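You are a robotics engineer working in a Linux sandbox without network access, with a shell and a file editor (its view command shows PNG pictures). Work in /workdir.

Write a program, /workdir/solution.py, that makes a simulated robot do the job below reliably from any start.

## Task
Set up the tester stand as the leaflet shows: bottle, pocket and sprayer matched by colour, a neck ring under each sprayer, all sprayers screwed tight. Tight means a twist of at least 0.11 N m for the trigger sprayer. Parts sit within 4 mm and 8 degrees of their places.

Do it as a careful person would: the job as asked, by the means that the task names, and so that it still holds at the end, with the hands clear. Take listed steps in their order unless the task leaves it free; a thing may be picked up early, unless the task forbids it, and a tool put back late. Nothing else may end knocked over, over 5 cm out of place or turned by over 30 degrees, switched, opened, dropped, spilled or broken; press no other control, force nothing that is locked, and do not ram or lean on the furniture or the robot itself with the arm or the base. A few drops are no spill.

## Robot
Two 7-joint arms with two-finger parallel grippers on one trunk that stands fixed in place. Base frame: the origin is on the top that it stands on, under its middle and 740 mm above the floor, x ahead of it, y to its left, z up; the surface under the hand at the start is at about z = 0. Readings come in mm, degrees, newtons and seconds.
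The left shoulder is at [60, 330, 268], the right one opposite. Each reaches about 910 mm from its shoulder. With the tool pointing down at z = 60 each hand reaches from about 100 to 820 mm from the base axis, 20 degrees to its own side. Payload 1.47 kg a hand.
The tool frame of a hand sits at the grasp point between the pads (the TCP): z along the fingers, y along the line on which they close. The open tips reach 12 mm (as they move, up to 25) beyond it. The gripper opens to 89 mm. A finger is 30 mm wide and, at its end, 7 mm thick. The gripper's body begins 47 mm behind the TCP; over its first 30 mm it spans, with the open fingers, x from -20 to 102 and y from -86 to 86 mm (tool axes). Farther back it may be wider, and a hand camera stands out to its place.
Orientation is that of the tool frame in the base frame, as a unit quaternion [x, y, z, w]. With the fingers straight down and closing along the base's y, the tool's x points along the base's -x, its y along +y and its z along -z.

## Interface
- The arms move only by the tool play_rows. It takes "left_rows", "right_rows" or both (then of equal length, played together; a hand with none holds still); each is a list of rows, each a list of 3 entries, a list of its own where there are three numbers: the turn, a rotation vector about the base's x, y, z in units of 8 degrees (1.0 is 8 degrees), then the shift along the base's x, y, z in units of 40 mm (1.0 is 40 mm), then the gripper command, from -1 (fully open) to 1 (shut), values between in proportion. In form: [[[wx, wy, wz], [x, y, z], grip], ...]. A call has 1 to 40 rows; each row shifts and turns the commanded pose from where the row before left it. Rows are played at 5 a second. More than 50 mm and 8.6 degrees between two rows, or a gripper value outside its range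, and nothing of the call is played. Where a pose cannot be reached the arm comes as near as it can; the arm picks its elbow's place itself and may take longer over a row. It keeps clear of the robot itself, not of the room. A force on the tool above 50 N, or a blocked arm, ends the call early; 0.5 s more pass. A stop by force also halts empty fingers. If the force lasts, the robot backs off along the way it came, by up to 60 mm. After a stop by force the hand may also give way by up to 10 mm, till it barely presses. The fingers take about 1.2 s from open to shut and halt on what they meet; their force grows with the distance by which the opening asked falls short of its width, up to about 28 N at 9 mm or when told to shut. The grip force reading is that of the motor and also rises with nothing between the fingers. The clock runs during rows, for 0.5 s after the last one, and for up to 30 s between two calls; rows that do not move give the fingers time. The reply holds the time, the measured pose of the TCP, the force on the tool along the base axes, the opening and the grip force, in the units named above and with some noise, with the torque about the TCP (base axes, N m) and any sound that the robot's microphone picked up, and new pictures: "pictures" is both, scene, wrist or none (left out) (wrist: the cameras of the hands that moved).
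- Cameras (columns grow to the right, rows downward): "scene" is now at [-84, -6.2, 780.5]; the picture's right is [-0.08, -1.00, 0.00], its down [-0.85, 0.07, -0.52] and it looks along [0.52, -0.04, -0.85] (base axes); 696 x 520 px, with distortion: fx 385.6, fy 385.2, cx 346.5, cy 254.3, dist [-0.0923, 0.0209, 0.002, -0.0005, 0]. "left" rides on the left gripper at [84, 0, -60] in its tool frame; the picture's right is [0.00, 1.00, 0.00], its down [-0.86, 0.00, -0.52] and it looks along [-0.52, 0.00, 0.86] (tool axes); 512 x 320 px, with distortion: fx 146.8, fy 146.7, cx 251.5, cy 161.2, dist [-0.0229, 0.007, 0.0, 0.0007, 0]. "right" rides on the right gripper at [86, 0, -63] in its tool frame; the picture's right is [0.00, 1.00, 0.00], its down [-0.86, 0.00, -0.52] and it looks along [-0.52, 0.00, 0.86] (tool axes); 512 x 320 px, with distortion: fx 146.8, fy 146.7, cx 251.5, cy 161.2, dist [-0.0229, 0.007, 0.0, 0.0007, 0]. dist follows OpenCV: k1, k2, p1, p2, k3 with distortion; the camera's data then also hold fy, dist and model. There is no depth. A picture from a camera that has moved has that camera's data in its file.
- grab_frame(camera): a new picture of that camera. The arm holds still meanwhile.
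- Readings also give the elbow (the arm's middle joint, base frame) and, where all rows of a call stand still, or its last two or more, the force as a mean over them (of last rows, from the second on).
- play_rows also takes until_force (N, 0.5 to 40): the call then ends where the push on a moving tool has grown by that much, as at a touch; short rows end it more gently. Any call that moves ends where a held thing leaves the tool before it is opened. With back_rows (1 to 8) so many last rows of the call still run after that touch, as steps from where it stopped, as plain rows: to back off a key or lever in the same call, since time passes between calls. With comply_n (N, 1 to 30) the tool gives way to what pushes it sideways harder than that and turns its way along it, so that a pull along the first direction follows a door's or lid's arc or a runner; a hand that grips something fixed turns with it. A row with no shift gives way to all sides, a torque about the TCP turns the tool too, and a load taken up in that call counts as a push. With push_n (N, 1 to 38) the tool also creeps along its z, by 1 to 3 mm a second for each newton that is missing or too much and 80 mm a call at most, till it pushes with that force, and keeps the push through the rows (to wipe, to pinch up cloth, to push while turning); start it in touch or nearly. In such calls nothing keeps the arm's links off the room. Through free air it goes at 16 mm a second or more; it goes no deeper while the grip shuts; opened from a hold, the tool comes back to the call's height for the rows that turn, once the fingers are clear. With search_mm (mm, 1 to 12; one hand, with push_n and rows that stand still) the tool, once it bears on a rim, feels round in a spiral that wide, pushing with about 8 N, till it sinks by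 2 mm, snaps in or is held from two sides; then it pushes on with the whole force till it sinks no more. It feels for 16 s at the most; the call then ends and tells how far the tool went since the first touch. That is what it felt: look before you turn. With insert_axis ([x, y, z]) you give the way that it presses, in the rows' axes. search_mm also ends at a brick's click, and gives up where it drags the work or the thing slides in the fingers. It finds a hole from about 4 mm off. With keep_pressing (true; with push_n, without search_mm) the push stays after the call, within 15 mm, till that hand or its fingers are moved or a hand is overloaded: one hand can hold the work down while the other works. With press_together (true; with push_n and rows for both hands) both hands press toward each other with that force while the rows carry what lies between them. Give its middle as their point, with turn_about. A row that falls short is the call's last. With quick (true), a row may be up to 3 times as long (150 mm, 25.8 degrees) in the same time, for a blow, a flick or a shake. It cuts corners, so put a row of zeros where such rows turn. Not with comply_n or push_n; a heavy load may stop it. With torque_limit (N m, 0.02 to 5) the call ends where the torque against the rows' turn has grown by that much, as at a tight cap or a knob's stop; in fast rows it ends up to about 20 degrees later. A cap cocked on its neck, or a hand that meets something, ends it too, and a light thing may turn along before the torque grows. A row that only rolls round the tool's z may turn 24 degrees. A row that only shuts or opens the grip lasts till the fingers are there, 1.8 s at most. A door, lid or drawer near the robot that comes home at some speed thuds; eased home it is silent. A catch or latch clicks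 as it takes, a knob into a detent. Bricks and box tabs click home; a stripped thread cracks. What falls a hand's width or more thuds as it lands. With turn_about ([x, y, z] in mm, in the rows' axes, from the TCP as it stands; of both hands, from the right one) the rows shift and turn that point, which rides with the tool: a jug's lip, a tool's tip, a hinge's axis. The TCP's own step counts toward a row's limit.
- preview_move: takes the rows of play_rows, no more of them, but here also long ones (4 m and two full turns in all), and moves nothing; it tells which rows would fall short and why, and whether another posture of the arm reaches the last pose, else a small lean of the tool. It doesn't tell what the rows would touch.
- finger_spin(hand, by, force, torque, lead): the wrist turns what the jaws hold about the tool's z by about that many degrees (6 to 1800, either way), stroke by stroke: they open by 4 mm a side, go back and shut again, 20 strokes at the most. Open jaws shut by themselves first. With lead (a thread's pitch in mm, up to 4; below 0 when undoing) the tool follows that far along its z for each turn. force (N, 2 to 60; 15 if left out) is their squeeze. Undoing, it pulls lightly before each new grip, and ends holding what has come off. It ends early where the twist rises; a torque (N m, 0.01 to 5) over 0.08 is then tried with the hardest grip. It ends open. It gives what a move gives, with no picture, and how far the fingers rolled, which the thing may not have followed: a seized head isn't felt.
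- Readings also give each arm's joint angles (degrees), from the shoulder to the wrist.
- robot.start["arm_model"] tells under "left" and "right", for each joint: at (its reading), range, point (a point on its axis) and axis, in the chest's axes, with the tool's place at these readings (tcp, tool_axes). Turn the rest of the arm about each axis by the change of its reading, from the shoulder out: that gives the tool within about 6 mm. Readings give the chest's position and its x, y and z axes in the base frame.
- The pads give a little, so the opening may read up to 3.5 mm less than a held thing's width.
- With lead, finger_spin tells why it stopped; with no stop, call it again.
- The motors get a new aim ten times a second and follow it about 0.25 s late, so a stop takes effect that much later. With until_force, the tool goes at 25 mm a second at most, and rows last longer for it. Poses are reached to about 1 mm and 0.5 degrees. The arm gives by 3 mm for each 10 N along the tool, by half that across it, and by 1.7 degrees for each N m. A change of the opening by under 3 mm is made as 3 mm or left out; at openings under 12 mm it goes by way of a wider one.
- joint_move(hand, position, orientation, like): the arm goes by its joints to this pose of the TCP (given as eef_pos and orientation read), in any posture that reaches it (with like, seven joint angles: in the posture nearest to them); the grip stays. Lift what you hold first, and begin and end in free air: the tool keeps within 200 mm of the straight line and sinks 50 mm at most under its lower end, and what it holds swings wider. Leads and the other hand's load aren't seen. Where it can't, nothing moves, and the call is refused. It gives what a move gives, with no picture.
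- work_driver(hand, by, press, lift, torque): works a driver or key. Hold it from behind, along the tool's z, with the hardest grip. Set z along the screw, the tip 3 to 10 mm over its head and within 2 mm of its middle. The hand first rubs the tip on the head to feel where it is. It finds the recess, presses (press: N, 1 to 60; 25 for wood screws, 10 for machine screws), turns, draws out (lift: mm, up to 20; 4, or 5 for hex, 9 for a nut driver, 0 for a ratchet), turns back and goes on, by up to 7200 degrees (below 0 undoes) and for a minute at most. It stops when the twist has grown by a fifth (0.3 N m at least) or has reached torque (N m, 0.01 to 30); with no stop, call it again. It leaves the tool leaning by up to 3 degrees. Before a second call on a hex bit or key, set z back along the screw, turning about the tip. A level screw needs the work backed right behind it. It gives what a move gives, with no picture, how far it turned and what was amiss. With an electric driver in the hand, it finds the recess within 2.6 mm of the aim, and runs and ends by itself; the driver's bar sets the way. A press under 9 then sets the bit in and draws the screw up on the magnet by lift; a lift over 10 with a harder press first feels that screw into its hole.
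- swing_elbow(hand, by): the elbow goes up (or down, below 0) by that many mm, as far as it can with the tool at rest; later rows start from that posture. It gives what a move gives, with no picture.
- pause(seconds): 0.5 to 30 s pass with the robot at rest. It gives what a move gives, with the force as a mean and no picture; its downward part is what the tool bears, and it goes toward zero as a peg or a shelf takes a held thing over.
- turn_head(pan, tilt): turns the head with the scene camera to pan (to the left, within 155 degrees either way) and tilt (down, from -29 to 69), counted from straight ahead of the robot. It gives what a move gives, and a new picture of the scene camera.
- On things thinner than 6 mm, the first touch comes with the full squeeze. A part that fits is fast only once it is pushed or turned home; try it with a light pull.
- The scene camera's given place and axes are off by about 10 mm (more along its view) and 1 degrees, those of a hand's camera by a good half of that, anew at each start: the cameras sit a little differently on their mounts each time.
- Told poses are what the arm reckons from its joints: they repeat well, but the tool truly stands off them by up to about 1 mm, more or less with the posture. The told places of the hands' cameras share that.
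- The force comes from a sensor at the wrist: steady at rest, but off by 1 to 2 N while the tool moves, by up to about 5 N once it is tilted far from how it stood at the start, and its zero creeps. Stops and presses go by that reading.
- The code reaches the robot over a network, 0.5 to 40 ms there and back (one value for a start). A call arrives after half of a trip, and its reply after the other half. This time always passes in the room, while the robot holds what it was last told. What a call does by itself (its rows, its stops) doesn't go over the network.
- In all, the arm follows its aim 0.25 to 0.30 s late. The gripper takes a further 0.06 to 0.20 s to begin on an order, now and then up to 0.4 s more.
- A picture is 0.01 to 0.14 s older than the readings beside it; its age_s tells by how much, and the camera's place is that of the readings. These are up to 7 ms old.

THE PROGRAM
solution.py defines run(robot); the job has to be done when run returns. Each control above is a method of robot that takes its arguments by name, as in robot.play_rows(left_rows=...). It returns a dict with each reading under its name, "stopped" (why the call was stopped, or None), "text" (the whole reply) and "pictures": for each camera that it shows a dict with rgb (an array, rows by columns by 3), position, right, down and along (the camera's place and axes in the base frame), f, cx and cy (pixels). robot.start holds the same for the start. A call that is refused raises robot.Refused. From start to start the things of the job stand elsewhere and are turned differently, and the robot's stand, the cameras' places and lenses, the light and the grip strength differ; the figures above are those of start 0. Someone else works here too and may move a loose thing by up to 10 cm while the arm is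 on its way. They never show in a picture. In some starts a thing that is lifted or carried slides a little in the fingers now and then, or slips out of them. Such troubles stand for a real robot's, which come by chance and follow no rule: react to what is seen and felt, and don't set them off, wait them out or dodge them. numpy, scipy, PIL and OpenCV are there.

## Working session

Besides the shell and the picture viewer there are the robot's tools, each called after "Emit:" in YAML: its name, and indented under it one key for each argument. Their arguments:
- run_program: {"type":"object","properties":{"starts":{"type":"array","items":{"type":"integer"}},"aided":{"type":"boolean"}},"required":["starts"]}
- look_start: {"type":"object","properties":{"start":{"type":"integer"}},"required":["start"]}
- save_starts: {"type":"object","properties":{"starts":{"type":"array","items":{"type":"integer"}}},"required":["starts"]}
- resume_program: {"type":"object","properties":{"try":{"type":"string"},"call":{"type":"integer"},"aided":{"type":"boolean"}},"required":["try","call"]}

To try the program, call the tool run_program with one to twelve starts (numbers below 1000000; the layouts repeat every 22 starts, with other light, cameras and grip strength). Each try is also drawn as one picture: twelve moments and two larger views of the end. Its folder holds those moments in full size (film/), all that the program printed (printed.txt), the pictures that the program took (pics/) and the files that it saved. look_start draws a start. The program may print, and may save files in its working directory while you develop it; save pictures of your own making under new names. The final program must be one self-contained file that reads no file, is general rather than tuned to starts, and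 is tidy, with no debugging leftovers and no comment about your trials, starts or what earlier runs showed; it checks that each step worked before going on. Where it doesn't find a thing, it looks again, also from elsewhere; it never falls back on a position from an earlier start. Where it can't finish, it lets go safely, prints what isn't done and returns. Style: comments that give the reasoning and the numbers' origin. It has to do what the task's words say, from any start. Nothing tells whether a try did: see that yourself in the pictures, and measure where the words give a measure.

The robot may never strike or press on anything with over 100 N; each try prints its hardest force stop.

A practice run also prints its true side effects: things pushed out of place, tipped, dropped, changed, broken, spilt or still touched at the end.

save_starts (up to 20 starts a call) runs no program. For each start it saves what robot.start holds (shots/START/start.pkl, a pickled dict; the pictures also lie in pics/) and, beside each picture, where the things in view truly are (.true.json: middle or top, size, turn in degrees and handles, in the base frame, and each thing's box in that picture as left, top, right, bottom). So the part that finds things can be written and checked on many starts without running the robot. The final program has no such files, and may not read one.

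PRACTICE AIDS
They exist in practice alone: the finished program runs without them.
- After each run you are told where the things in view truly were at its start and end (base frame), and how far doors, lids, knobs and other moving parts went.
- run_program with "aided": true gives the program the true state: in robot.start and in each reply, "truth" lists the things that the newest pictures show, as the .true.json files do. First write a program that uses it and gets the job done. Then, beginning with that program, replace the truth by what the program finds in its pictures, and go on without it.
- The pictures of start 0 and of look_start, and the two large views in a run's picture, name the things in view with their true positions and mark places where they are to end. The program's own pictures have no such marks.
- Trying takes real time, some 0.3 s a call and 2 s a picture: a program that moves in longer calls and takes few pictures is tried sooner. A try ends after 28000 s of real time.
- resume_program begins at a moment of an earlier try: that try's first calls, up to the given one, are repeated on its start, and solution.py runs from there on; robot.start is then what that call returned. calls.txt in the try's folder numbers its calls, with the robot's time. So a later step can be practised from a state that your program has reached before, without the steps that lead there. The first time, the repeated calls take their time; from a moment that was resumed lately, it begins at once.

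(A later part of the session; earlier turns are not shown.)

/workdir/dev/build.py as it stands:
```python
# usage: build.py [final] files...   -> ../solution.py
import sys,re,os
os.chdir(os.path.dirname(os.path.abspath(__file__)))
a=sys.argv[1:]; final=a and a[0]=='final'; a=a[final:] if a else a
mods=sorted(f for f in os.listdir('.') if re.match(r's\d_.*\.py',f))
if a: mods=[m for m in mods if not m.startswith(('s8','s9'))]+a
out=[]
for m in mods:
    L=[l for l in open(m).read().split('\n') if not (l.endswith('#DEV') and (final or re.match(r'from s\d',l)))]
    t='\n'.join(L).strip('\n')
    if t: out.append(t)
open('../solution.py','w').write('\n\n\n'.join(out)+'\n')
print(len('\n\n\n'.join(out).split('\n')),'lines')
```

```bash
cd /workdir/dev; cat s8_hands.py; cat s9_job.py
```

```text
from s7_bench import *  #DEV

# ---------------------------------------------------------------- picking up and handing over

# The tool's pose in the thing's frame, and whether the thing can be put in its place with this grasp.
Grasp = collections.namedtuple('Grasp', 'pose width cost placing')
Pick = collections.namedtuple('Pick', 'hand grasp opening')
BACK = shift(z=-80)     # from here the hand camera has the grasp point in the middle of its picture
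# How far each kind goes down from where it first meets its place.
ENTRY = {'bottle': POCKET_DEPTH, 'ring': MOUTH - SHOULDER, 'sprayer': TUBE + 3, 'post': SOCKET_DEPTH,
         'sign': SIGN_DEPTH}
HOVER = 12.0


def grasps_at(tips, approach, closing, width, yaws=(0,), tilts=(0,), cost=0.0, placing=False):
    """Grasps with the fingertips at tips, turned about the thing's z, and tilted both ways about the closing line.

    Tilted, the leading corner of a finger (30 mm wide) keeps that depth and moves toward the middle.
    """
    grasps = []
    for yaw, tilt, side in itertools.product(yaws, {*tilts, *np.negative(tilts)}, (1, -1)):
        axes, slope = np.eye(4), math.sin(math.radians(tilt))
        axes[:3, :3] = np.c_[np.cross(closing, approach) * side, closing * side, approach]
        pose = turn(Z, yaw) @ at(tips, axes) @ shift(12 * slope, 0, -15 * abs(slope)) @ turn(Y, tilt)
        grasps.append(Grasp(pose @ shift(z=-tip_depth(width)), width, cost + abs(tilt) / 15, placing))
    return grasps


@functools.cache
def grasps_of(kind):
    """Tilted grasps reach under the rack, and near an arm's foot, where its elbow cannot fold enough."""
    half_round, both_sides = range(0, 180, 15), (0, 180)
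    if kind == 'bottle':        # by the neck; by the body if it has fallen over
        return (grasps_at(Z * (SHOULDER + 3), -Z, Y, 24, half_round, (0, 20, 35), placing=True)
                + grasps_at((12, 0, 55), X, Y, 63.4, both_sides, (0, 25, 45))
                + grasps_at((0, 12, 55), Y, X, 42, both_sides, (0, 25, 45)))
    if kind == 'ring':          # upright, upside down and on its side
        return (grasps_at(Z * 3, -Z, Y, 39.5, half_round, (0, 15, 28), placing=True)
                + grasps_at(Z * 3, -Z, Y, 39.5, half_round, (45, 60))
                + grasps_at(Z * 15, Z, Y, 40.7, half_round, (0, 28, 50))
                + grasps_at((8, 0, 6), X, Y, 40, range(0, 360, 15)))
    if kind == 'sprayer':
        # With the camera at the nozzle's end, the trigger would hide the tube.
        grasps = [grasp for grasp in grasps_at(Z * 29, -Z, Y, 26, placing=True) if grasp.pose[0, 0] > 0]
        for z, yaw, beyond in itertools.product((-30, -55, -80), (0, 25, -25, 45, -45), (12, 7)):
            grasps += grasps_at((0, beyond, z), Y, X, 4.2, (yaw, yaw + 180), (0, 20, 40, 60),
                                abs(yaw) / 12 + abs(z + 45) / 50 + 6 / beyond)
        for side in (1, -1):    # by the head, only to draw it out to where the tube can be reached
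            grasps += grasps_at((-8.4, 9 * side, 41), Y * side, X, 76, tilts=(0, 20, 40, 60), cost=6)
            grasps += grasps_at((19, 9 * side, 27), Y * side, Z, 53.5, tilts=(0, 20, 40), cost=7)
        return grasps
    if kind == 'post':
        grasps = [grasp for end in (1, -1) for grasp in grasps_at(Z * 92 * end, -Z * end, Y, 16, (0, 90), placing=True)]
        for z in (0, 35, -35, 70, -70):
            grasps += grasps_at((5, 0, z), X, Y, 16, range(0, 360, 90), (0, 25, 45), abs(z) / 40)
        return grasps
    return (grasps_at(Z * 57, -Z, X, 4.6, tilts=(0, 20, 40, 55), placing=True)
            + grasps_at((7, 0, 12), X, Y, 24.7, both_sides, (0, 20, 40)))


def points_down(tool, within):
    return lean(tool) > 180 - within


def strain(joints):
    """Grows as the last joint nears its limit, the elbow folds up or the wrist straightens."""
    return (joints[6] / 130) ** 2 + max(joints[3] - 152, 0) / 6 + max(25 - abs(joints[5]), 0) / 10


class Hands:
    """Gets a thing into a hand that can put it in its place."""

    def __init__(self, bench):
        self.bench, self.robot = bench, bench.robot
        self.grasp = self.rest = None       # how the thing in hand was gripped, and how it lay before

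    # ------------------------------------------------------------ planning

    def picks(self, hand, thing):
        """The ways in which a hand can pick the thing up, best first."""
        arm, space, ranked = self.robot.arms[hand], self.bench.space(hand, thing), []
        for grasp in grasps_of(thing.kind):
            tool = thing.pose @ grasp.pose
            if not points_down(tool, 68) or (carried_points(grasp.width, None, 4.0) @ tool[2, :3]).min() + tool[2, 3] < 2.3:
                continue
            joints = arm.posture(tool)
            for spare in () if joints is None else (22, 12):
                opening = min(grasp.width + spare, WIDE)
                gap = space.gap(moved(tool, carried_points(opening, None, 4.0)), enough=12)
                if gap > 3.5:
                    ranked.append((grasp.cost + 15 / min(gap, 12) + 20 / spare + strain(joints), Pick(hand, grasp, opening)))
        start, itself, everything = self.robot.joints(hand), Space(arm, [thing]), self.bench.space(hand)
        for _, pick in sorted(ranked, key=lambda entry: entry[0]):
            tool = thing.pose @ pick.grasp.pose
            way = itself.fits(tool, pick.opening, 1.5) and everything.route(start, tool @ BACK, pick.opening)
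            if way and space.follow(way.joints, leg(tool @ BACK, tool), pick.opening, 3) is not None:
                yield pick

    def placement(self, hand, thing, grip, goals):
        """Of the poses in which the thing may end, the one that this hand and grip reach most easily. Or None."""
        arm, options = self.robot.arms[hand], []
        for goal in goals:
            tool = goal @ inverse(grip)
            above = raised(tool, ENTRY[thing.kind] + HOVER)
            joints = arm.posture(above) if points_down(tool, 70) else None
            if joints is not None:
                options.append((strain(joints), joints, leg(above, tool), goal))
        arm_parts = self.bench.parked_parts(other(hand))
        # The fingers go close by the things that carry the place.
        for _, joints, poses, goal in sorted(options, key=lambda option: option[0]):
            hosts = [host for host in self.bench.known() if np.linalg.norm((host.pose - goal)[:2, 3]) < 15]
            if self.bench.space(hand, thing, *hosts, arm_parts=arm_parts).follow(joints, poses, 50, 6) is not None:
                return goal
        return None

    def meetings(self, giver, thing, grip, opening, goals):
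        """Ways for the other hand to take the thing over and place it, as (the giver's pose, the taker's pick)."""
        bench, taker, arms = self.bench, other(giver), self.robot.arms
        alone = Space(arms[taker], [Thing('hand', hand_shape(round(opening)), inverse(grip))])
        picks = [Pick(taker, grasp, grasp.width + 24) for grasp in grasps_of(thing.kind) if grasp.placing and not grasp.cost]
        picks = [pick for pick in picks if alone.fits(pick.grasp.pose, pick.opening, 4, table=False)
                 and self.placement(taker, thing, inverse(pick.grasp.pose), goals) is not None]
        # The farther apart the two hands, the better.
        picks.sort(key=lambda pick: -round(apart(pick.grasp.pose, inverse(grip)), -1))
        space = bench.space(giver, thing)
        for place, pick in itertools.product(MEETING_PLACES, picks[:4]):
            # The two tools make a V, each leaning toward its own side, with the giver's camera uppermost.
            tools = inverse(grip), pick.grasp.pose
            half = math.acos(np.clip(tools[0][:3, 2] @ tools[1][:3, 2], -1, 1)) / 2
            wanted = [(0, -arms[hand].side * math.sin(half), -math.cos(half)) for hand in (giver, taker)]
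            square = turn(Rotation.align_vectors(wanted + [Z], [tools[0][:3, 2], tools[1][:3, 2], tools[0][:3, 0]],
                                                 (1, 1, 0.01))[0].as_rotvec(degrees=True))
            for swing in MEETING_SWINGS:
                pose = shift(*place) @ swing @ square @ shift(*-(tools[0] + tools[1])[:3, 3] / 2)
                give, take = (pose @ tool for tool in tools)
                giving, ready = arms[giver].posture(give), arms[taker].posture(take @ BACK)
                if (giving is None or ready is None or max(strain(giving), strain(ready)) > 2
                        or not space.admits([giving], opening, 20, thing.put(grip))):
                    continue
                room = bench.space(taker, thing, arm_parts=[MAST, *arms[giver].parts(giving, give, opening)])
                if (room.follow(ready, leg(take @ BACK, take), pick.opening, 4) is not None
                        and arms[giver].track(giving, leg(give, give @ BACK))):
                    yield give, pick

    def choose(self, things, goals):
        """The thing and pick that lead to one of goals in the fewest steps."""
        options = []
        for thing in things:
            for hand in self.bench.hands_for(thing.middle()):
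                for pick in itertools.islice(self.picks(hand, thing), 8):
                    if pick.grasp.placing and self.placement(hand, thing, inverse(pick.grasp.pose), goals) is not None:
                        return thing, pick
                    options.append((thing, pick))
        for thing, pick in options:
            if lean(thing.pose) > 30 and any(self.meetings(pick.hand, thing, inverse(pick.grasp.pose),
                                                           pick.grasp.width, goals)):
                return thing, pick
        if not options:
            raise Trouble(f'no hand can get at the {things[0].name}')
        return options[0]

    def way_out(self, hand, thing):
        """Where to go, just off the table, before rising: a sprayer may lie partly under the rack."""
        space, lifted = self.bench.space(hand), raised(self.robot.pose(hand), 10)
        if lean(thing.pose) < 30:
            return lifted
        points, options = carried_points(self.robot.opening(hand), self.bench.load(hand), 4.0), []
        for distance, azimuth in [(0, 0), *itertools.product((40, 80, 130), range(0, 360, 30))]:
            aside = shift(*moved(turn(Z, azimuth), X * distance)) @ lifted
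            poses = leg(lifted, aside, 8) + leg(aside, raised(aside, 170), 12)
            if space.arm.track(self.robot.joints(hand), poses[::3]):
                gaps = space.tree.query(np.vstack([moved(pose, points) for pose in poses]), distance_upper_bound=6)[0]
                options.append((np.sum(np.maximum(6 - gaps, 0) ** 2) + distance / 2, aside))
        DEBUG.log('  way out', sorted((round(c), (a - lifted)[:2, 3].round().tolist()) for c, a in options)[:3])  #DEV
        return min(options, key=lambda option: option[0])[1] if options else lifted

    # ------------------------------------------------------------ doing

    def grip(self, hand, thing, grasp):
        """Goes in from BACK, the last of it by touch, and shuts the fingers."""
        robot, tool = self.robot, thing.pose @ grasp.pose
        robot.go(hand, tool @ shift(z=-42), exact=True)
        if robot.play(hand, leg(robot.pose(hand), tool), until_force=5) and apart(robot.pose(hand), tool) > 3:
            robot.go(hand, tool @ BACK)
            raise Trouble(f'the {hand} hand touched something on its way to the {thing.name}')
        opening = robot.asked[hand]
        robot.open_to(hand, max(grasp.width - 12, 0))       # 9 mm short of the width gives the full force
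        DEBUG.log('  gripped', thing.name, robot.opening(hand), robot.force(hand), (inverse(robot.pose(hand)) @ tool)[:3, 3])  #DEV
        # The pads give by up to 3.5 mm.
        if not max(grasp.width - 5, 0.5) < robot.opening(hand) < grasp.width + 4:
            robot.open_to(hand, opening)
            robot.go(hand, tool @ BACK)
            raise Trouble(f'the {hand} hand did not get hold of the {thing.name}')
        self.grasp, grip = grasp, inverse(robot.pose(hand)) @ thing.pose
        # Shutting, the pads draw the thing to the middle between them.
        self.bench.grips[hand] = thing, shift(y=-(grip @ grasp.pose)[1, 3]) @ grip

    def pick_up(self, things, goals):
        """Picks up one of things and tells with which hand. It looks again on arrival, as things get moved."""
        bench, robot = self.bench, self.robot
        for _ in range(4):
            for thing in things:
                if thing.pose is None:
                    bench.seek(thing)
            thing, (hand, grasp, opening) = self.choose(things, goals)
            DEBUG.tag = 'pick'; DEBUG.log('pick', thing.name, hand, (thing.pose @ grasp.pose)[:3, 3], f'tilt {180 - lean(thing.pose @ grasp.pose):.0f}', opening, grasp.cost)  #DEV
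            planned, robot.asked[hand] = thing.pose, opening
            bench.travel(hand, bench.space(hand).route(robot.joints(hand), planned @ grasp.pose @ BACK, opening))
            if (bench.refresh(robot.view(hand), thing) and offset(thing, planned, thing.pose) < 10
                    and bench.space(hand, thing).fits(thing.pose @ grasp.pose, opening, 2)):
                break
        else:
            raise Trouble(f'the {thing.name} was never where it had been seen')
        self.rest = thing.pose
        self.grip(hand, thing, grasp)
        aside = self.way_out(hand, thing)
        robot.go(hand, raised(robot.pose(hand), 10))
        if apart(robot.pose(hand), aside) > 5 and robot.play(hand, leg(robot.pose(hand), aside), until_force=8):
            raise Trouble(f'the {thing.name} caught on something')
        if thing.kind == 'sprayer' and lean(thing.pose) < 30:       # its tube hangs in the rack
            robot.go(hand, raised(robot.pose(hand), TUBE + 5))
        return hand

    def let_go(self, hand, spare=20):
        thing, _ = self.bench.grips[hand]
        self.bench.known()
        del self.bench.grips[hand]
        self.robot.open_to(hand, min(self.robot.opening(hand) + spare, WIDE))
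        self.robot.go(hand, self.robot.pose(hand) @ shift(z=-60))
        return thing

    def hand_over(self, giver, goals):
        """Tells whether there was a way."""
        bench, robot, taker = self.bench, self.robot, other(giver)
        thing, grip = bench.grips[giver]
        for give, pick in self.meetings(giver, thing, grip, robot.opening(giver), goals):
            way = bench.route(giver, give)
            if way:
                break
        else:
            return False
        DEBUG.tag = 'over'; DEBUG.log('hand over', thing.name, give[:3, 3], way.joints)  #DEV
        bench.travel(giver, way)
        robot.asked[taker] = pick.opening
        for _ in range(3):
            ready = robot.pose(giver) @ bench.grips[giver][1] @ pick.grasp.pose @ BACK
            bench.travel(taker, bench.space(taker).route(robot.joints(taker), ready, pick.opening))
            if not bench.measure(giver, [robot.view(taker)]):
                raise Trouble(f'the {thing.name} is not to be seen in the {giver} hand')
            bench.known()
            if apart(thing.pose @ pick.grasp.pose @ BACK, ready) < 10:
                break
        self.grip(taker, thing, pick.grasp)
        self.let_go(giver)
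        bench.park(giver)
        return True

    def set_down(self, hand, near):
        """Puts the held thing on a free spot of the table, lying as it did when it was picked up."""
        bench, robot = self.bench, self.robot
        thing, grip = bench.grips[hand]
        space, rest = bench.space(hand), resting(thing.shape, self.rest[2, :3])
        spots = itertools.product(range(140, 580, 40), range(-520, 560, 40))
        for spot, yaw in itertools.product(sorted(spots, key=lambda spot: math.dist(spot, near)), range(0, 360, 45)):
            pose = shift(*spot) @ turn(Z, yaw) @ rest
            tool = pose @ inverse(grip)
            way = space.gap(thing.put(pose).points(), enough=50) > 45 and bench.route(hand, raised(tool, 25), space)
            if way:
                DEBUG.log('set down', thing.name, pose[:3, 3])  #DEV
                bench.travel(hand, way)
                robot.play(hand, leg(robot.pose(hand), tool), until_force=4)
                self.let_go(hand)
                return
        raise Trouble(f'there is no free spot for the {thing.name}')

    def fetch(self, things, goals):
        """Gives the hand that holds one of things, and the pose among goals in which it can put it."""
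        bench = self.bench
        for _ in range(5):
            hand = next(iter(bench.grips), None) or self.pick_up(things, goals)
            goal = self.placement(hand, *bench.grips[hand], goals) if self.grasp.placing else None
            if goal is not None:
                return hand, goal
            if lean(self.rest) < 30 or not self.hand_over(hand, goals):
                self.set_down(hand, (260, 0))       # where both hands reach with ease
        raise Trouble(f'no hand gets the {things[0].name} to its place')


# Hand-overs are made low and in front of the stand if there is room, so that little can fall far.
MEETING_PLACES = [(x, y, z) for z in (230, 320, 410) for x in (260, 350, 440) for y in (0, -110, 110)]
MEETING_SWINGS = [turn(Z, yaw) @ turn(Y, -pitch) @ turn(X, roll)
                  for pitch in (0, 30, -30, 60) for yaw, roll in ((0, 0), (0, 20), (0, -20), (25, 0), (-25, 0))]
from s8_hands import *  #DEV

# ---------------------------------------------------------------- the job

THREAD = 1080.0         # three turns from where the thread takes to the end, so the nozzle ends as it began
TIGHT = 0.17            # N m: half as much again as the task asks; the seal gives about 0.2 before the hard stop
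SCREWED = MOUTH - 12    # the height of a tight sprayer's collar on its bottle
HALF_TURNS = [turn(Z, yaw) for yaw in (0, 180)]
ALIKE = {'bottle': HALF_TURNS, 'sign': HALF_TURNS, 'ring': [turn(Z, yaw) for yaw in range(0, 360, 15)],
         'post': [turn(Z, yaw) @ turn(X, flip) for yaw in range(0, 360, 90) for flip in (0, 180)],
         # Tightening turns the bottle some 3 degrees in its pocket's play; the sprayer starts ahead by that.
         'sprayer': [turn(Z, 3)]}
SEATED = (1.5, 1.5, 0.3, 0.5, 0.5, 2)       # how far a thing that is in place may be from where it is thought


class Job:
    def __init__(self, controls):
        self.robot = Robot(controls)
        self.bench = Bench(self.robot)
        self.hands = Hands(self.bench)

    def line_up(self, hand, host, seat, height):
        """Brings the held thing to height over its seat on host; gives the tool's pose for the seat itself.

        Both are measured in one picture, so that most of the camera's error drops out.
        """
        bench, robot = self.bench, self.robot
        seen = host.put(host.pose)
        for _ in range(3):
            above = raised(seen.pose @ seat, height) @ inverse(bench.grips[hand][1])
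            if apart(robot.pose(hand), above) > 25:
                bench.travel(hand, bench.route(hand, above), exact=True)
            else:
                robot.go(hand, above, exact=True)
            view = robot.view(hand)
            if not bench.measure(hand, [view]):
                raise Trouble(f'the {bench.grips[hand][0].name} is not to be seen in the {hand} hand')
            seen.pose = host.pose
            fit([view], [seen], bench.known(host), SEATED)
            thing, grip = bench.grips[hand]
            miss = offset(thing, thing.pose, raised(seen.pose @ seat, height))
            DEBUG.log('  line up', host.name, seen.middle() - host.middle(), match([view], seen, bench.known(host)), 'miss', miss)  #DEV
            if miss < 3:
                break
        tool = seen.pose @ seat @ inverse(grip)
        robot.go(hand, raised(tool, height), exact=True)
        return tool

    def lower(self, hand, tool, force=5):
        """Goes down till it touches, at most 4 mm past tool; tells how far short of tool it ended."""
        robot = self.robot
        robot.play(hand, leg(robot.pose(hand), raised(tool, -4), 5), rest=1, until_force=force)
        DEBUG.log('  lowered', (robot.pose(hand) - tool)[:3, 3], robot.force(hand))  #DEV
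        return (robot.pose(hand) - tool)[2, 3]

    def insert(self, hand, host, seat):
        """Brings the held thing down into its seat, feeling for the way in where it lands on a rim."""
        robot, kind = self.robot, self.bench.grips[hand][0].kind
        DEBUG.tag = 'place'  #DEV
        tool = self.line_up(hand, host, seat, ENTRY[kind] + HOVER)
        if kind == 'sprayer':       # first the tube goes into the mouth, then the collar over the neck
            if self.lower(hand, raised(tool, 20), 4) > 2:
                robot.go(hand, raised(tool, ENTRY[kind] + HOVER))
                raise Trouble("the tube missed the bottle's mouth")
            tool = self.line_up(hand, host, seat, 12)
        if self.lower(hand, tool) > 2.5:
            robot.play(hand, [], rest=5, push_n=8, search_mm=5)
            DEBUG.log('  searched', (robot.pose(hand) - tool)[:3, 3], robot.force(hand))  #DEV
            tool = at((*robot.pose(hand)[:2, 3], tool[2, 3]), tool)
            if (robot.pose(hand) - tool)[2, 3] > 2.5 and self.lower(hand, tool) > 2.5:
                robot.go(hand, raised(tool, ENTRY[kind] + HOVER))
                raise Trouble(f'the {kind} does not go in')

    def roll(self, hand, angle, step, **options):
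        """Turns the tool about its own axis; gives how far it got and why it was stopped."""
        start = self.robot.pose(hand)
        count = math.ceil(abs(angle) / step)
        stopped = self.robot.play(hand, [start @ turn(Z, angle * (k + 1) / count) for k in range(count)], **options)
        return angle + wrap(heading(inverse(start) @ self.robot.pose(hand)) - angle), stopped

    def screw(self, hand, bottle):
        """Screws the held sprayer on in strokes. Its head is oblong, so each new grip is half a turn back."""
        bench, robot, arm = self.bench, self.robot, self.robot.arms[hand]
        sprayer, grip = bench.grips[hand]
        robot.play(hand, [], rest=4, push_n=5)
        zero, done, shut, top = robot.torque(hand)[2], 0.0, robot.asked[hand], robot.pose(hand)[2, 3]
        while True:
            tool = robot.pose(hand)
            room = 0
            while room < 240 and arm.track(robot.joints(hand), [tool @ turn(Z, a) for a in range(20, room + 41, 20)]):
                room += 20
            last = THREAD + 15 - done <= room
            if room:
                turned, stopped = self.roll(hand, THREAD - 35 - done if last else min(room, THREAD - 60 - done), 12,
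                                            push_n=4, torque_limit=0.15)
                done += turned
                DEBUG.log('  stroke', done, (robot.pose(hand)[:3, 3] - (*bottle.pose[:2, 3], top)), robot.force(hand), robot.torque(hand)[2] - zero, robot.joints(hand)[6], (stopped or '')[:60])  #DEV
                if last or stopped:
                    break
            tool = robot.pose(hand)
            robot.open_to(hand, 50)
            robot.go(hand, raised(tool, 32))
            self.roll(hand, -180, 22)
            robot.go(hand, at((*bottle.pose[:2, 3], tool[2, 3]), turn(Z, heading(tool) + 180) @ DOWN @ turn(Z, 180)), exact=True)
            robot.open_to(hand, shut)
            grip = turn(Z, 180) @ grip
            bench.grips[hand] = sprayer, grip
        # A stop by torque backs off again, so the end is felt for in small steps.
        twist = 0.0
        while twist < TIGHT and done < THREAD + 15:
            done += self.roll(hand, 8 if twist < 0.06 else 4, 4)[0]
            twist = robot.torque(hand)[2] - zero
            DEBUG.log('  tighten', done, twist, heading(robot.pose(hand) @ grip))  #DEV
        if twist < TIGHT:
            raise Trouble(f'the {sprayer.name} did not get tight')

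    def put(self, things, host, seat):
        """Puts one of things on its seat, which is given in the host's frame, and checks that it is there."""
        bench, robot, kind = self.bench, self.robot, things[0].kind
        if kind == 'sprayer':
            seat = seat @ turn(Z, 180 * (abs(wrap(heading(host.pose) - heading(bench.stand.pose))) > 90))
        hand, goal = self.hands.fetch(things, [host.pose @ seat @ alike for alike in ALIKE[kind]])
        self.insert(hand, host, inverse(host.pose) @ goal)
        if kind == 'sprayer':
            self.screw(hand, host)
            goal = at(moved(host.pose, Z * SCREWED), bench.stand.pose)
        thing = self.hands.let_go(hand)
        DEBUG.tag = 'check'  #DEV
        view, thing.pose = robot.view(hand), goal
        fit([view], [thing], bench.known(thing), SEATED)
        quality = match([view], thing, bench.known(thing))[0]
        DEBUG.log('placed', thing.name, thing.middle() - thing.put(goal).middle(), rotvec(thing.pose @ inverse(goal)), quality, DEBUG.off(robot, thing), 't', robot.reading['time'])  #DEV
        if quality < GONE:
            bench.forget(thing)
            raise Trouble(f'the {thing.name} is not in its place')
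        bench.fixed.add(thing)

    def work(self):
        bench = self.bench
        bench.survey()
        for colour in COLOURS:
            self.put([bench.bottles[colour]], bench.stand, shift(*SEATS[colour]))
        for colour in reversed(COLOURS):
            bottle = bench.bottles[colour]
            rings = sorted((ring for ring in bench.rings if ring not in bench.fixed),
                           key=lambda ring: 1e4 if ring.pose is None else apart(ring.pose, bottle.pose))
            self.put(rings, bottle, shift(z=SHOULDER))
        for colour in COLOURS:
            self.put([bench.sprayers[colour]], bench.bottles[colour], shift(z=MOUTH - 3))
        self.put([bench.post], bench.stand, shift(z=SOCKET_FLOOR + POST_LENGTH / 2))
        upright = turn(X, 180 * (lean(bench.post.pose) > 90))
        bench.post.pose = at(bench.post.middle(), bench.stand.pose)
        self.put([bench.sign], bench.post, shift(z=POST_LENGTH / 2 - SIGN_DEPTH))
        for hand in HANDS:
            bench.park(hand)


def run(robot):
    try:
        Job(robot).work()
    except Trouble as trouble:
        print('Not done:', trouble)
```

```bash
cd /workdir/dev; python build.py; cat dv.py show.py t7.py t8.py; ls ../runs | tail -20; ls /tmp/bench*.pkl
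```

```text
1616 lines
# dev helpers for the final modules
from s9_job import *
from s2_shapes import *
import pickle,glob,time,re
np.set_printoptions(precision=1,suppress=True,linewidth=160)
class Ctl:
    class Refused(Exception): pass
def load(run,pat='snap*'):
    st=int(re.search(r'start(\d+)',run).group(1))
    c=Ctl(); c.start=pickle.load(open(f'/workdir/shots/{st%22}/start.pkl','rb')); r=Robot(c); V=[]
    for f in sorted(glob.glob(f'/workdir/runs/{run}/{pat}')):
        d=pickle.load(open(f,'rb')); r.reading=d['last']; n=f.split('/')[-1][:-4].split('_')
        v=View(d['pic'],r.cameras[n[1]],r.parts(*HANDS)); v.cam=n[1]; v.tag=n[2]; v.n=int(n[0][4:]); v.l=d['last']; V.append(v)
    return r,V
def truth(st):
    import json
    return json.load(open(f'/workdir/shots/{st%22}/pics/000_scene.true.json'))['things']
def tile(v,th,ot=(),size=400,pad=8,whole=False):
    ot=list(ot); o=[v.outline(t,ot+th[:i]+th[i+1:]) for i,t in enumerate(th)]
    uv=np.vstack([a[1] for a in o]); nr=np.vstack([a[2] for a in o]); ex=np.vstack([a[3] for a in o])
    off,w=v.find_edges(uv,nr,ex,1.5) if len(uv) else (np.zeros(0),np.zeros(0))
    box=uv if len(uv)>3 else np.clip(v.project(th[0].points()),0,v.size)
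    c=(box.min(0)+box.max(0))/2; h=(box.max(0)-box.min(0)).max()/2+pad; H=size
    if whole: c=v.size/2; h=v.size[0]/2; H=int(size*320/512)
    k=size/2/h*(1 if v.size[0]>600 else -1); m=np.array([size,H])/2
    im=cv2.warpAffine(np.clip(v.image[:,:,::-1]*190,0,255).astype(np.uint8),np.array([[k,0,m[0]-k*c[0]],[0,k,m[1]-k*c[1]]]),(size,H),flags=cv2.INTER_CUBIC)
    for p,g in zip(m+k*(uv-c),(w>0.4)&(np.abs(off)<0.9)): cv2.circle(im,(int(p[0]*16),int(p[1]*16)),12 if abs(k)<3 else 18,(255,0,255) if g else (255,255,0),-1,cv2.LINE_AA,4)
    cv2.putText(im,f'{getattr(v,"n","")} {th[0].name}',(3,12),0,0.4,(0,0,255),1)
    return im
def sheet(out,ims,cols):
    ims=list(ims)
    while len(ims)%cols: ims.append(np.zeros_like(ims[0]))
    cv2.imwrite(out,np.vstack([np.hstack(ims[i:i+cols]) for i in range(0,len(ims),cols)]))
def err(c): return np.r_[c.error[:3,3],rotvec(c.error)*10]
import sys,pickle,cv2,numpy as np,glob
# usage: show.py out scale cols crop(x0,y0,x1,y1|-) rot files...
out,sc,cols,crop,rot=sys.argv[1],float(sys.argv[2]),int(sys.argv[3]),sys.argv[4],int(sys.argv[5])
ims=[]
for f in sys.argv[6:]:
    if f.endswith('.pkl'): im=pickle.load(open(f,'rb'))['pic']['rgb'][:,:,::-1]
    else: im=cv2.imread(f)
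    if crop!='-':
        x0,y0,x1,y1=map(int,crop.split(',')); im=im[y0:y1,x0:x1]
    if rot: im=im[::-1,::-1]
    g=np.clip(230/np.percentile(im,99.5),1,2.5)
    im=cv2.resize(np.clip(im*g,0,255).astype(np.uint8),None,fx=sc,fy=sc,interpolation=cv2.INTER_CUBIC)
    cv2.putText(im,f.split('/')[-1][:24],(3,14),0,0.45,(0,255,255),1)
    ims.append(im)
H=max(i.shape[0] for i in ims);W=max(i.shape[1] for i in ims)
ims=[cv2.copyMakeBorder(i,0,H-i.shape[0],0,W-i.shape[1],0) for i in ims]
while len(ims)%cols: ims.append(np.zeros_like(ims[0]))
cv2.imwrite(out,np.vstack([np.hstack(ims[i:i+cols]) for i in range(0,len(ims),cols)]))
# offline planning check
from dv import *
import sys
for st in map(int,sys.argv[1:]):
    r,V=load(f'012_start{st}','snap000*')
    P,C=pickle.load(open(f'/tmp/bench{st}.pkl','rb'))
    b=Bench(r); H=Hands(b)
    for x,p in zip(b.things,P): x.pose=p
    T=[t for t in V[0].l.get('truth',[])+truth(st) if 'leaf' in t['name']]
    b.leaflet.pose=shift(T[0]['centre'][0],T[0]['centre'][1],0)@turn(Z,T[0]['yaw']+90)@shift(-94) if T else None
    def go(th,goal):
        t=time.time(); goals=[goal@a for a in ALIKE[th[0].kind]]
        try: x,p=H.choose(th,goals)
        except Trouble as e: print(st,e); th[0].pose=goal; return
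        g=inverse(p.grasp.pose); d=p.grasp.placing and H.placement(p.hand,x,g,goals) is not None
        m=None if d or lean(x.pose)<30 else next(H.meetings(p.hand,x,g,p.grasp.width,goals),None)
        if not d or lean(x.pose@p.grasp.pose)<170 or time.time()-t>6: print(st,x.name,p.hand,'tilt %.0f'%(180-lean(x.pose@p.grasp.pose)),p.opening,'z %.0f'%p.grasp.pose[2,3],'direct' if d else 'RELAY' if m is None else ('over',m[0][:3,3],r.arms[p.hand].posture(m[0])),'%.1fs'%(time.time()-t))
        x.pose=goal; b.fixed.add(x)
    S=b.stand.pose
    for c in COLOURS: go([b.bottles[c]],S@shift(*SEATS[c]))
    for c in COLOURS[::-1]: go(sorted([x for x in b.rings if x not in b.fixed],key=lambda x:apart(x.pose,b.bottles[c].pose)),S@shift(*SEATS[c])@shift(z=126))
    for c in COLOURS: go([b.sprayers[c]],S@shift(*SEATS[c])@shift(z=156))
    go([b.post],S@shift(z=133)); go([b.sign],S@shift(z=236))
from dv import *
import sys
def setup(st):
    r,V=load(f'012_start{st}','snap000*')
    P,C=pickle.load(open(f'/tmp/bench{st}.pkl','rb'))
    b=Bench(r); H=Hands(b)
    for x,p in zip(b.things,P): x.pose=p
    T=[t for t in V[0].l.get('truth',[])+truth(st) if 'leaf' in t['name']]
    b.leaflet.pose=shift(T[0]['centre'][0],T[0]['centre'][1],0)@turn(Z,T[0]['yaw']+90)@shift(-94) if T else None
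    return r,b,H
if __name__=='__main__':
  r,b,H=setup(0); arm=r.arms['left']
  for q4 in (160,170,176): print(q4,np.linalg.norm(arm.to_wrist(arm.tool(np.array([0,0,0,q4,0,0,0.])))))
  for st in map(int,sys.argv[1:]):
    r,b,H=setup(st)
    for th in b.things[3:]:
        if th.kind in('post','sprayer','sign'):
            for x in b.things[3:]:
                if x.kind=='ring' or x.kind=='bottle': x.pose=shift(900,0,0)
        if any(any(True for _ in H.picks(h,th)) for h in HANDS): continue
        for h in HANDS:
            arm,space=r.arms[h],b.space(h,th); c=collections.Counter()
            for g in grasps_of(th.kind):
                tool=th.pose@g.pose
                if not points_down(tool,50): continue
                if moved(tool, carried_points(g.width, None, 4.0))[:, 2].min() < 2.3: c['table']+=1; continue
                j=arm.posture(tool)
                if j is None: c['ik']+=1; continue
                if space.gap(moved(tool,carried_points(g.width+12,None,4.0)),enough=12)<3.5: c['gap']+=1; continue
                if not space.admits([j],g.width+12,3): c['arm']+=1; continue
                if arm.posture(tool@BACK) is None: c['ikback']+=1; continue
                c['route']+=1
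            print(st,th.name,th.middle(),h,'dist %.0f'%np.linalg.norm(th.middle()[:2]-arm.foot[:2]),dict(c))
003_start2
004_start0
005_start20
006_start20
007_start20
008_start20
009_start20
010_start20
011_start0
011_start11
012_start0
012_start11
012_start12
012_start15
012_start2
012_start4
012_start6
012_start9
/tmp/bench0.pkl
/tmp/bench11.pkl
/tmp/bench12.pkl
/tmp/bench15.pkl
/tmp/bench2.pkl
/tmp/bench4.pkl
/tmp/bench6.pkl
/tmp/bench9.pkl
```

View /workdir/start0/pics/000_scene.png

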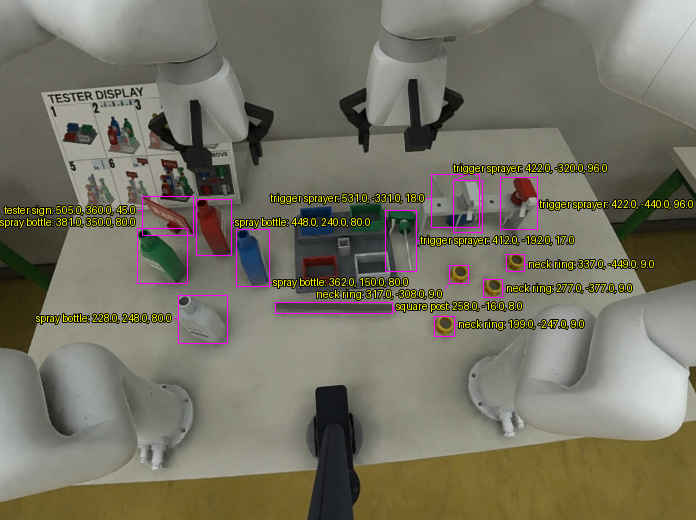

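Emit:
run_program:
  starts: [0,4]
  aided: true

```text
start 0: the program ran to its end; ended at 230 s after 100 calls; force stops 0; side effects: ts bottle red is still touched; picture: runs/013_start0/film.png
truly, at the start (base frame, mm): spray bottle middle [362.0, 150.0, 80.0], turned 9.0 degrees; neck ring middle [199.0, -247.0, 9.0], turned -180.0 degrees; spray bottle middle [381.0, 350.0, 80.0], turned -119.0 degrees; neck ring middle [317.0, -308.0, 9.0], turned -59.0 degrees; spray bottle middle [448.0, 240.0, 80.0], turned -176.0 degrees; neck ring middle [277.0, -377.0, 9.0], turned -93.0 degrees; spray bottle middle [228.0, 248.0, 80.0], turned -109.0 degrees; neck ring middle [337.0, -449.0, 9.0], turned 16.0 degrees; square post middle [258.0, -16.0, 8.0], turned -104.0 degrees; tester sign middle [505.0, 360.0, 45.0], turned -123.0 degrees; trigger sprayer middle [531.0, -331.0, 18.0], turned -164.0 degrees; trigger sprayer middle [412.0, -192.0, 17.0], turned 88.0 degrees; trigger sprayer middle [422.0, -440.0, 96.0], turned -90.0 degrees; trigger sprayer middle [422.0, -320.0, 96.0], turned -90.0 degrees
truly, at the end (base frame, mm): spray bottle middle [362.0, 150.0, 80.0], turned 9.0 degrees; neck ring middle [199.0, -247.0, 9.0], turned -180.0 degrees; spray bottle middle [381.0, 350.0, 80.0], turned -119.0 degrees; neck ring middle [317.0, -308.0, 9.0], turned -59.0 degrees; spray bottle middle [337.0, -2.0, 137.0], turned 91.0 degrees; neck ring middle [277.0, -377.0, 9.0], turned -93.0 degrees; spray bottle middle [342.0, -107.0, 88.0], turned -90.0 degrees; neck ring middle [337.0, -449.0, 9.0], turned 16.0 degrees; square post middle [258.0, -16.0, 8.0], turned -104.0 degrees; tester sign middle [505.0, 360.0, 45.0], turned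 -123.0 degrees; trigger sprayer middle [531.0, -331.0, 18.0], turned -164.0 degrees; trigger sprayer middle [412.0, -192.0, 17.0], turned 88.0 degrees; trigger sprayer middle [422.0, -440.0, 96.0], turned -90.0 degrees; trigger sprayer middle [422.0, -320.0, 96.0], turned -90.0 degrees
Not done: the bottle does not go in

start 4: the program ran to its end; ended at 236 s after 109 calls; force stops 0; side effects: ts bottle green is still touched; picture: runs/013_start4/film.png
truly, at the start (base frame, mm): spray bottle middle [312.0, 524.0, 80.0], turned -54.0 degrees; neck ring middle [181.0, 90.0, 9.0], turned 80.0 degrees; spray bottle middle [365.0, 616.0, 80.0], turned -142.0 degrees; neck ring middle [292.0, -30.0, 9.0], turned -48.0 degrees; spray bottle middle [402.0, 441.0, 80.0], turned -54.0 degrees; neck ring middle [133.0, -52.0, 9.0], turned 107.0 degrees; spray bottle middle [252.0, 656.0, 80.0], turned 143.0 degrees; neck ring middle [329.0, -309.0, 9.0], turned -174.0 degrees; square post middle [255.0, 269.0, 8.0], turned -115.0 degrees; tester sign middle [155.0, 552.0, 45.0], turned -115.0 degrees; trigger sprayer middle [422.0, -80.0, 96.0], turned -90.0 degrees; trigger sprayer middle [422.0, 40.0, 96.0], turned -90.0 degrees; trigger sprayer middle [443.0, -289.0, 18.0], turned 162.0 degrees; trigger sprayer middle [422.0, -20.0, 96.0], turned -90.0 degrees; leaflet middle [634.0, 677.0, 133.0], turned -98.0 degrees
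truly, at the end (base frame, mm): spray bottle middle [312.0, 524.0, 80.0], turned -54.0 degrees; neck ring middle [181.0, 90.0, 9.0], turned 80.0 degrees; spray bottle middle [461.0, 175.0, 169.0], turned 90.0 degrees; neck ring middle [292.0, -30.0, 9.0], turned -48.0 degrees; spray bottle middle [342.0, 307.0, 88.0], turned -91.0 degrees; neck ring middle [133.0, -52.0, 9.0], turned 107.0 degrees; spray bottle middle [342.0, 192.0, 88.0], turned 89.0 degrees; neck ring middle [329.0, -309.0, 9.0], turned -174.0 degrees; square post middle [255.0, 269.0, 8.0], turned -115.0 degrees; tester sign middle [155.0, 552.0, 45.0], turned -115.0 degrees; trigger sprayer middle [422.0, -80.0, 96.0], turned -90.0 degrees; trigger sprayer middle [422.0, 40.0, 96.0], turned -90.0 degrees; trigger sprayer middle [443.0, -289.0, 18.0], turned 162.0 degrees; trigger sprayer middle [422.0, -20.0, 96.0], turned -90.0 degrees
Not done: the bottle does not go in
```

```bash
cd /workdir/runs; cat 013_start0/log.txt; cat 013_start4/log.txt | tail -32; tail -15 013_start0/calls.txt | cut -c1-250; ls 013_start0
```

```text
[ 11   62s] find leaflet [650.1 408.9 133.2] lean 0 [0.33 0.37 0.67 0.29 0.84 0.28 0.4  0.28 0.37 0.28 0.8  0.26 0.84 0.3
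 0.25 0.84 0.28 0.22 0.24 0.23 0.18 0.19 0.17 0.18] 
[ 11   64s] find rack [ 430.5 -349.2   61.3] lean 0 [0.63 0.62 0.44 0.23 0.28] 
[ 11   66s] find blue bottle [362.3 150.5  79.8] lean 0 [0.72 0.73 0.57 0.73 0.55] off [ 0.3  0.5 -0.2]
[ 11   68s] find green bottle [380.7 351.4  79.7] lean 0 [0.65 0.65 0.46 0.46 0.18] off [-0.3  1.4 -0.3]
[ 11   70s] find red bottle [448.7 241.   79.8] lean 0 [0.64 0.65 0.49 0.46 0.5 ] off [ 0.7  1.  -0.2]
[ 11   73s] find white bottle [227.5 248.9  79.8] lean 0 [0.7  0.72 0.42 0.48 0.71] off [-0.5  0.9 -0.2]
[ 11   73s] find ring [ 199.6 -246.6    9. ] lean 0 [0.71] off [ 0.6  0.4 -0. ]
[ 11   74s] find ring [ 317.8 -307.8    9. ] lean 0 [0.68] off [ 0.8  0.2 -0. ]
[ 11   74s] find ring [ 277.4 -375.9    9. ] lean 0 [0.66] off [ 0.4  1.1 -0. ]
[ 11   75s] find ring [ 337.4 -448.8    9. ] lean 0 [0.65] off [ 0.4  0.2 -0. ]
[ 11   76s] find post [259.7 -15.8   8. ] lean 90 [0.73 0.61 0.28 0.27 0.57] off [1.7 0.2 0. ]
[ 11   78s] find blue sprayer [ 421.8 -319.7   95.5] lean 0 [0.28 0.17 0.13 0.11 0.41 0.23 0.08 0.09] off [-0.2  0.3 -0.5]
[ 11   79s] find green sprayer [ 422.2 -319.7   95.5] lean 0 [0.28 0.17 0.11 0.09 0.37 0.2  0.07 0.09] off [ 0.2  0.3 -0.5]
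[ 11   80s] find red sprayer [ 422.2 -439.7   95.5] lean 0 [0.82 0.47 0.11 0.08 0.31 0.14 0.08 0.08] off [ 0.2  0.3 -0.5]
[ 11   81s] find white sprayer [ 422.4 -319.4   95.5] lean 0 [0.   0.   0.22 0.19 0.83 0.52 0.15 0.19] off [ 0.4  0.6 -0.5]
[ 11   85s] find blue sprayer [ 532.6 -330.8   18.1] lean 94 [0.87 0.87 0.77 0.87 0.85] off [1.6 0.2 0.1]
[ 11   88s] find green sprayer [ 412.2 -190.5   17.8] lean 90 [0.88 0.88 0.88 0.42 0.76] off [0.2 1.5 0.8]
[ 11   89s] find sign [505.7 361.4  44.5] lean 0 [0.84 0.84 0.22 0.69 0.19] off [ 0.7  1.4 -0.5]
[ 15  141s] stand [400.8 -49.6  -0. ] -0.04 [8.8 5.1 8.6 4.6 1.5 0.4] [  2.6   0.9 -18.5   3.9   1.9   2.3] [-4.6 -3.9  4.5 -1.7  4.6  1.7]
[ 15  141s] pick white bottle left [234.9 246.4 158. ] tilt 35 46 2.33
[ 16  149s]   see white bottle [ 0.11 -0.62 -0.  ] 0.66 off [ 0.   0.2 -0.2]
[ 16  156s]   gripped white bottle 22.70 [ 0.7 -0.3  0.3] [-0.47  0.27  0.08]
[ 17  169s]   held white bottle [-4.1  0.1  2. ] [0.02 0.55 0.  ] 0.63 11 off [-4.7 -0.2  0.6]
[ 17  169s]   line up stand [ 0.66 -0.56 -0.25] (0.6850130793422381, 440) miss 4.63
[ 18  174s]   held white bottle [ 5.1  0.3 -1.8] [0.2 3.2 0.4] 0.65 2 off [-4.2 -0.3 -1.6]
[ 18  174s]   line up stand [-0.05 -0.53 -0.26] (0.6860990973956652, 435) miss 5.13
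[ 19  177s]   held white bottle [ 0.07 -0.45 -1.03] [0.27 0.62 0.15] 0.66 1 off [-3.7 -0.2 -0.1]
[ 19  177s]   line up stand [ 0.05 -0.25 -0.26] (0.6913927706170228, 450) miss 1.73
[ 19  184s]   lowered [-0.2 -0.5  5.9] [ 0.  -0.2  0.8]
[ 19  212s]   searched [-10.8   0.2   1.1] [ 0.4  2.2 13.2]
[ 20  217s] placed white bottle [-0.1   0.11  0.01] [ 0.17 -0.05  0.22] 0.72 off [ 0.7 -0.4 -0.2] t 177.30
[ 20  218s] pick red bottle left [448.7 240.9 153.9] tilt 0 46 0.00
[ 21  222s]   see red bottle [-0.61 -0.32 -0.  ] 0.65 off [ 0.1  0.6 -0.2]
[ 21  229s]   gripped red bottle 22.10 [ 0.5 -0.4  0.6] [0.24 0.36 0.09]
[ 22  246s]   held red bottle [-12.6   0.3  -1.5] [ 0.1 -5.2  0.3] 0.53 15 off [2.4 6.1 0.6]
[ 22  246s]   line up stand [ 0.08 -0.08  0.04] (0.7954627742546666, 687) miss 13.41
[ 23  252s]   held red bottle [ 5.6 -1.5  1.3] [0.51 1.86 0.26] 0.58 15 off [ 2.   3.  -1.1]
[ 23  252s]   line up stand [ 0.3  -0.15  0.11] (0.7976587022138881, 615) miss 6.93
[ 24  258s]   held red bottle [-0.34 -0.21  2.27] [ 0.19  0.68 -0.42] 0.63 2 off [ 1.8  3.8 -2.8]
[ 24  258s]   line up stand [-0.09 -0.03  0.04] (0.8119977538554997, 646) miss 3.65
[ 24  265s]   lowered [ 0.4 -0.5 30.2] [0.3 0.  0.9]
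[ 24  298s]   searched [-3.  -4.1 28.5] [ 2.6 -1.2  6.5]
[ 24  301s]   lowered [-0.1  0.2 28.5] [0.2 0.6 1.2]
[ 11   76s] find green sprayer [422.   39.8  95.5] lean 0 [0.1  0.08 0.   0.   0.27 0.14 0.78 0.45] off [ 0.  -0.2 -0.5]
[ 11   78s] find red sprayer [422.6 -21.   95.5] lean 0 [0.15 0.1  0.   0.   0.23 0.08 0.   0.  ] off [ 0.6 -1.  -0.5]
[ 11   80s] find white sprayer [422.4 -20.6  95.5] lean 0 [0.2  0.2  0.   0.   0.74 0.48 0.   0.  ] off [ 0.4 -0.6 -0.5]
[ 11   83s] find red sprayer [ 444.6 -291.1   16. ] lean 93 [0.82 0.83 0.83 0.83 0.69] off [ 1.6 -2.1 -2. ]
[ 11   85s] find sign [155.  550.6  44.5] lean 0 [0.9  0.9  0.9  0.28 0.28] off [ 0.  -1.4 -0.5]
[ 15  138s] stand [400.6 249.4   0. ] 0.08 [ 2.5 20.6 -2.9  0.   1.8  1.5] [-0.   0.5  2.6 -5.   4.1 -3.5] [ 4.7 -2.3 -2.8  0.5  0.  -2.3]
[ 15  138s] pick white bottle left [251.7 655.5 153.9] tilt 0 46 0.00
[ 16  146s]   see white bottle [0.08 0.2  0.  ] 0.80 off [-0.2 -0.3 -0.2]
[ 16  152s]   gripped white bottle 22.70 [ 0.  -0.1  0.4] [0.31 0.15 0.39]
[ 17  167s]   held white bottle [0.43 0.23 0.08] [-0.07  0.52  0.25] 0.72 1 off [-0.3 -0.  -0.6]
[ 17  167s]   line up stand [-0.88  0.53 -0.34] (0.8122192341043935, 839) miss 2.20
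[ 17  175s]   lowered [-0.37 -0.3   0.49] [-0.1  0.   0.6]
[ 18  179s] placed white bottle [-0.87  0.73  0.06] [-0.09 -0.14  0.15] 0.74 off [-0.2  0.1 -0.2] t 156.00
[ 18  179s] pick red bottle left [401.5 441.3 153.9] tilt 0 46 0.00
[ 19  182s]   see red bottle [-0.53 -0.14  0.  ] 0.63 off [-1.   0.2 -0.2]
[ 19  188s]   gripped red bottle 22.40 [-0.2 -0.2  0.2] [-0.64  0.12 -0.31]
[ 20  202s]   held red bottle [ 1.58 -0.31  0.33] [ 0.1   1.04 -0.38] 0.59 15 off [-0.6  0.5 -0.4]
[ 20  202s]   line up stand [-0.11  0.34 -0.13] (0.8027292338355456, 777) miss 1.66
[ 20  212s]   lowered [1.02 0.02 0.21] [-0.2 -0.1  0.7]
[ 21  215s] placed red bottle [-0.67  0.12  0.01] [-0.09 -0.15  0.02] 0.64 off [-0.1  0.5 -0.2] t 184.90
[ 21  216s] pick green bottle left [365.1 616.2 153.9] tilt 0 46 0.00
[ 22  218s]   see green bottle [-0.2  -0.38 -0.  ] 0.61 off [-0.1 -0.1 -0.2]
[ 22  224s]   gripped green bottle 22.70 [ 0.1 -0.2  0.1] [0.17 0.56 0.49]
[ 23  239s]   held green bottle [-6.7  0.7  3.4] [-0.19 -1.83  0.17] 0.62 2 off [-0.6  4.9 -4.3]
[ 23  239s]   line up stand [-0.36 -0.43  0.  ] (0.7611611506121084, 329) miss 8.77
[ 24  243s]   held green bottle [-1.73 -0.93 -0.38] [ 0.39 -0.69 -0.17] 0.62 1 off [-0.2  5.3 -3.1]
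[ 24  243s]   line up stand [-0.17 -0.38  0.  ] (0.7780554288505437, 310) miss 3.22
[ 25  248s]   held green bottle [0.84 0.1  0.05] [-0.08  0.44 -0.15] 0.63 1 off [-0.3  4.7 -3.7]
[ 25  248s]   line up stand [-0.23 -0.61  0.01] (0.7655496188046155, 302) miss 1.04
[ 25  255s]   lowered [ 0.5 -0.2 29.7] [-0.1  0.2  0.9]
[ 25  282s]   searched [ 2.2 -5.6 26.6] [0.4 1.1 7.2]
[ 25  285s]   lowered [-2.1  0.3 26.8] [-1.   0.1  1.9]
86 197.9 s play_rows
87 199.0 s play_rows
88 199.0 s grab_frame
89 201.2 s play_rows
90 202.3 s play_rows
91 202.3 s grab_frame
92 204.6 s play_rows
93 205.7 s play_rows
94 205.7 s grab_frame
95 207.5 s play_rows
96 208.6 s play_rows
97 210.5 s play_rows
98 227.7 s play_rows
99 228.7 s play_rows
100 230.3 s play_rows
calls.txt
film
film.png
log.txt
pics
printed.txt
snap000_scene_.pkl
snap001_left_.pkl
snap002_left_.pkl
snap003_left_.pkl
snap004_left_.pkl
snap005_left_.pkl
snap006_right_.pkl
snap007_right_.pkl
snap008_right_.pkl
snap009_right_.pkl
snap010_right_.pkl
snap011_right_.pkl
snap012_right_.pkl
snap013_left_.pkl
snap014_left_.pkl
snap015_left_pick.pkl
snap016_left_place.pkl
snap017_left_place.pkl
snap018_left_place.pkl
snap019_left_check.pkl
snap020_left_pick.pkl
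snap021_left_place.pkl
snap022_left_place.pkl
snap023_left_place.pkl
solution.py
```

```bash
cd /workdir/dev; python show.py /tmp/a.png 1.5 2 - 1 ../runs/013_start0/snap016* ../runs/013_start0/snap021* ../runs/013_start4/snap022*  ../runs/013_start4/snap020*
```

```text
(no output)
```

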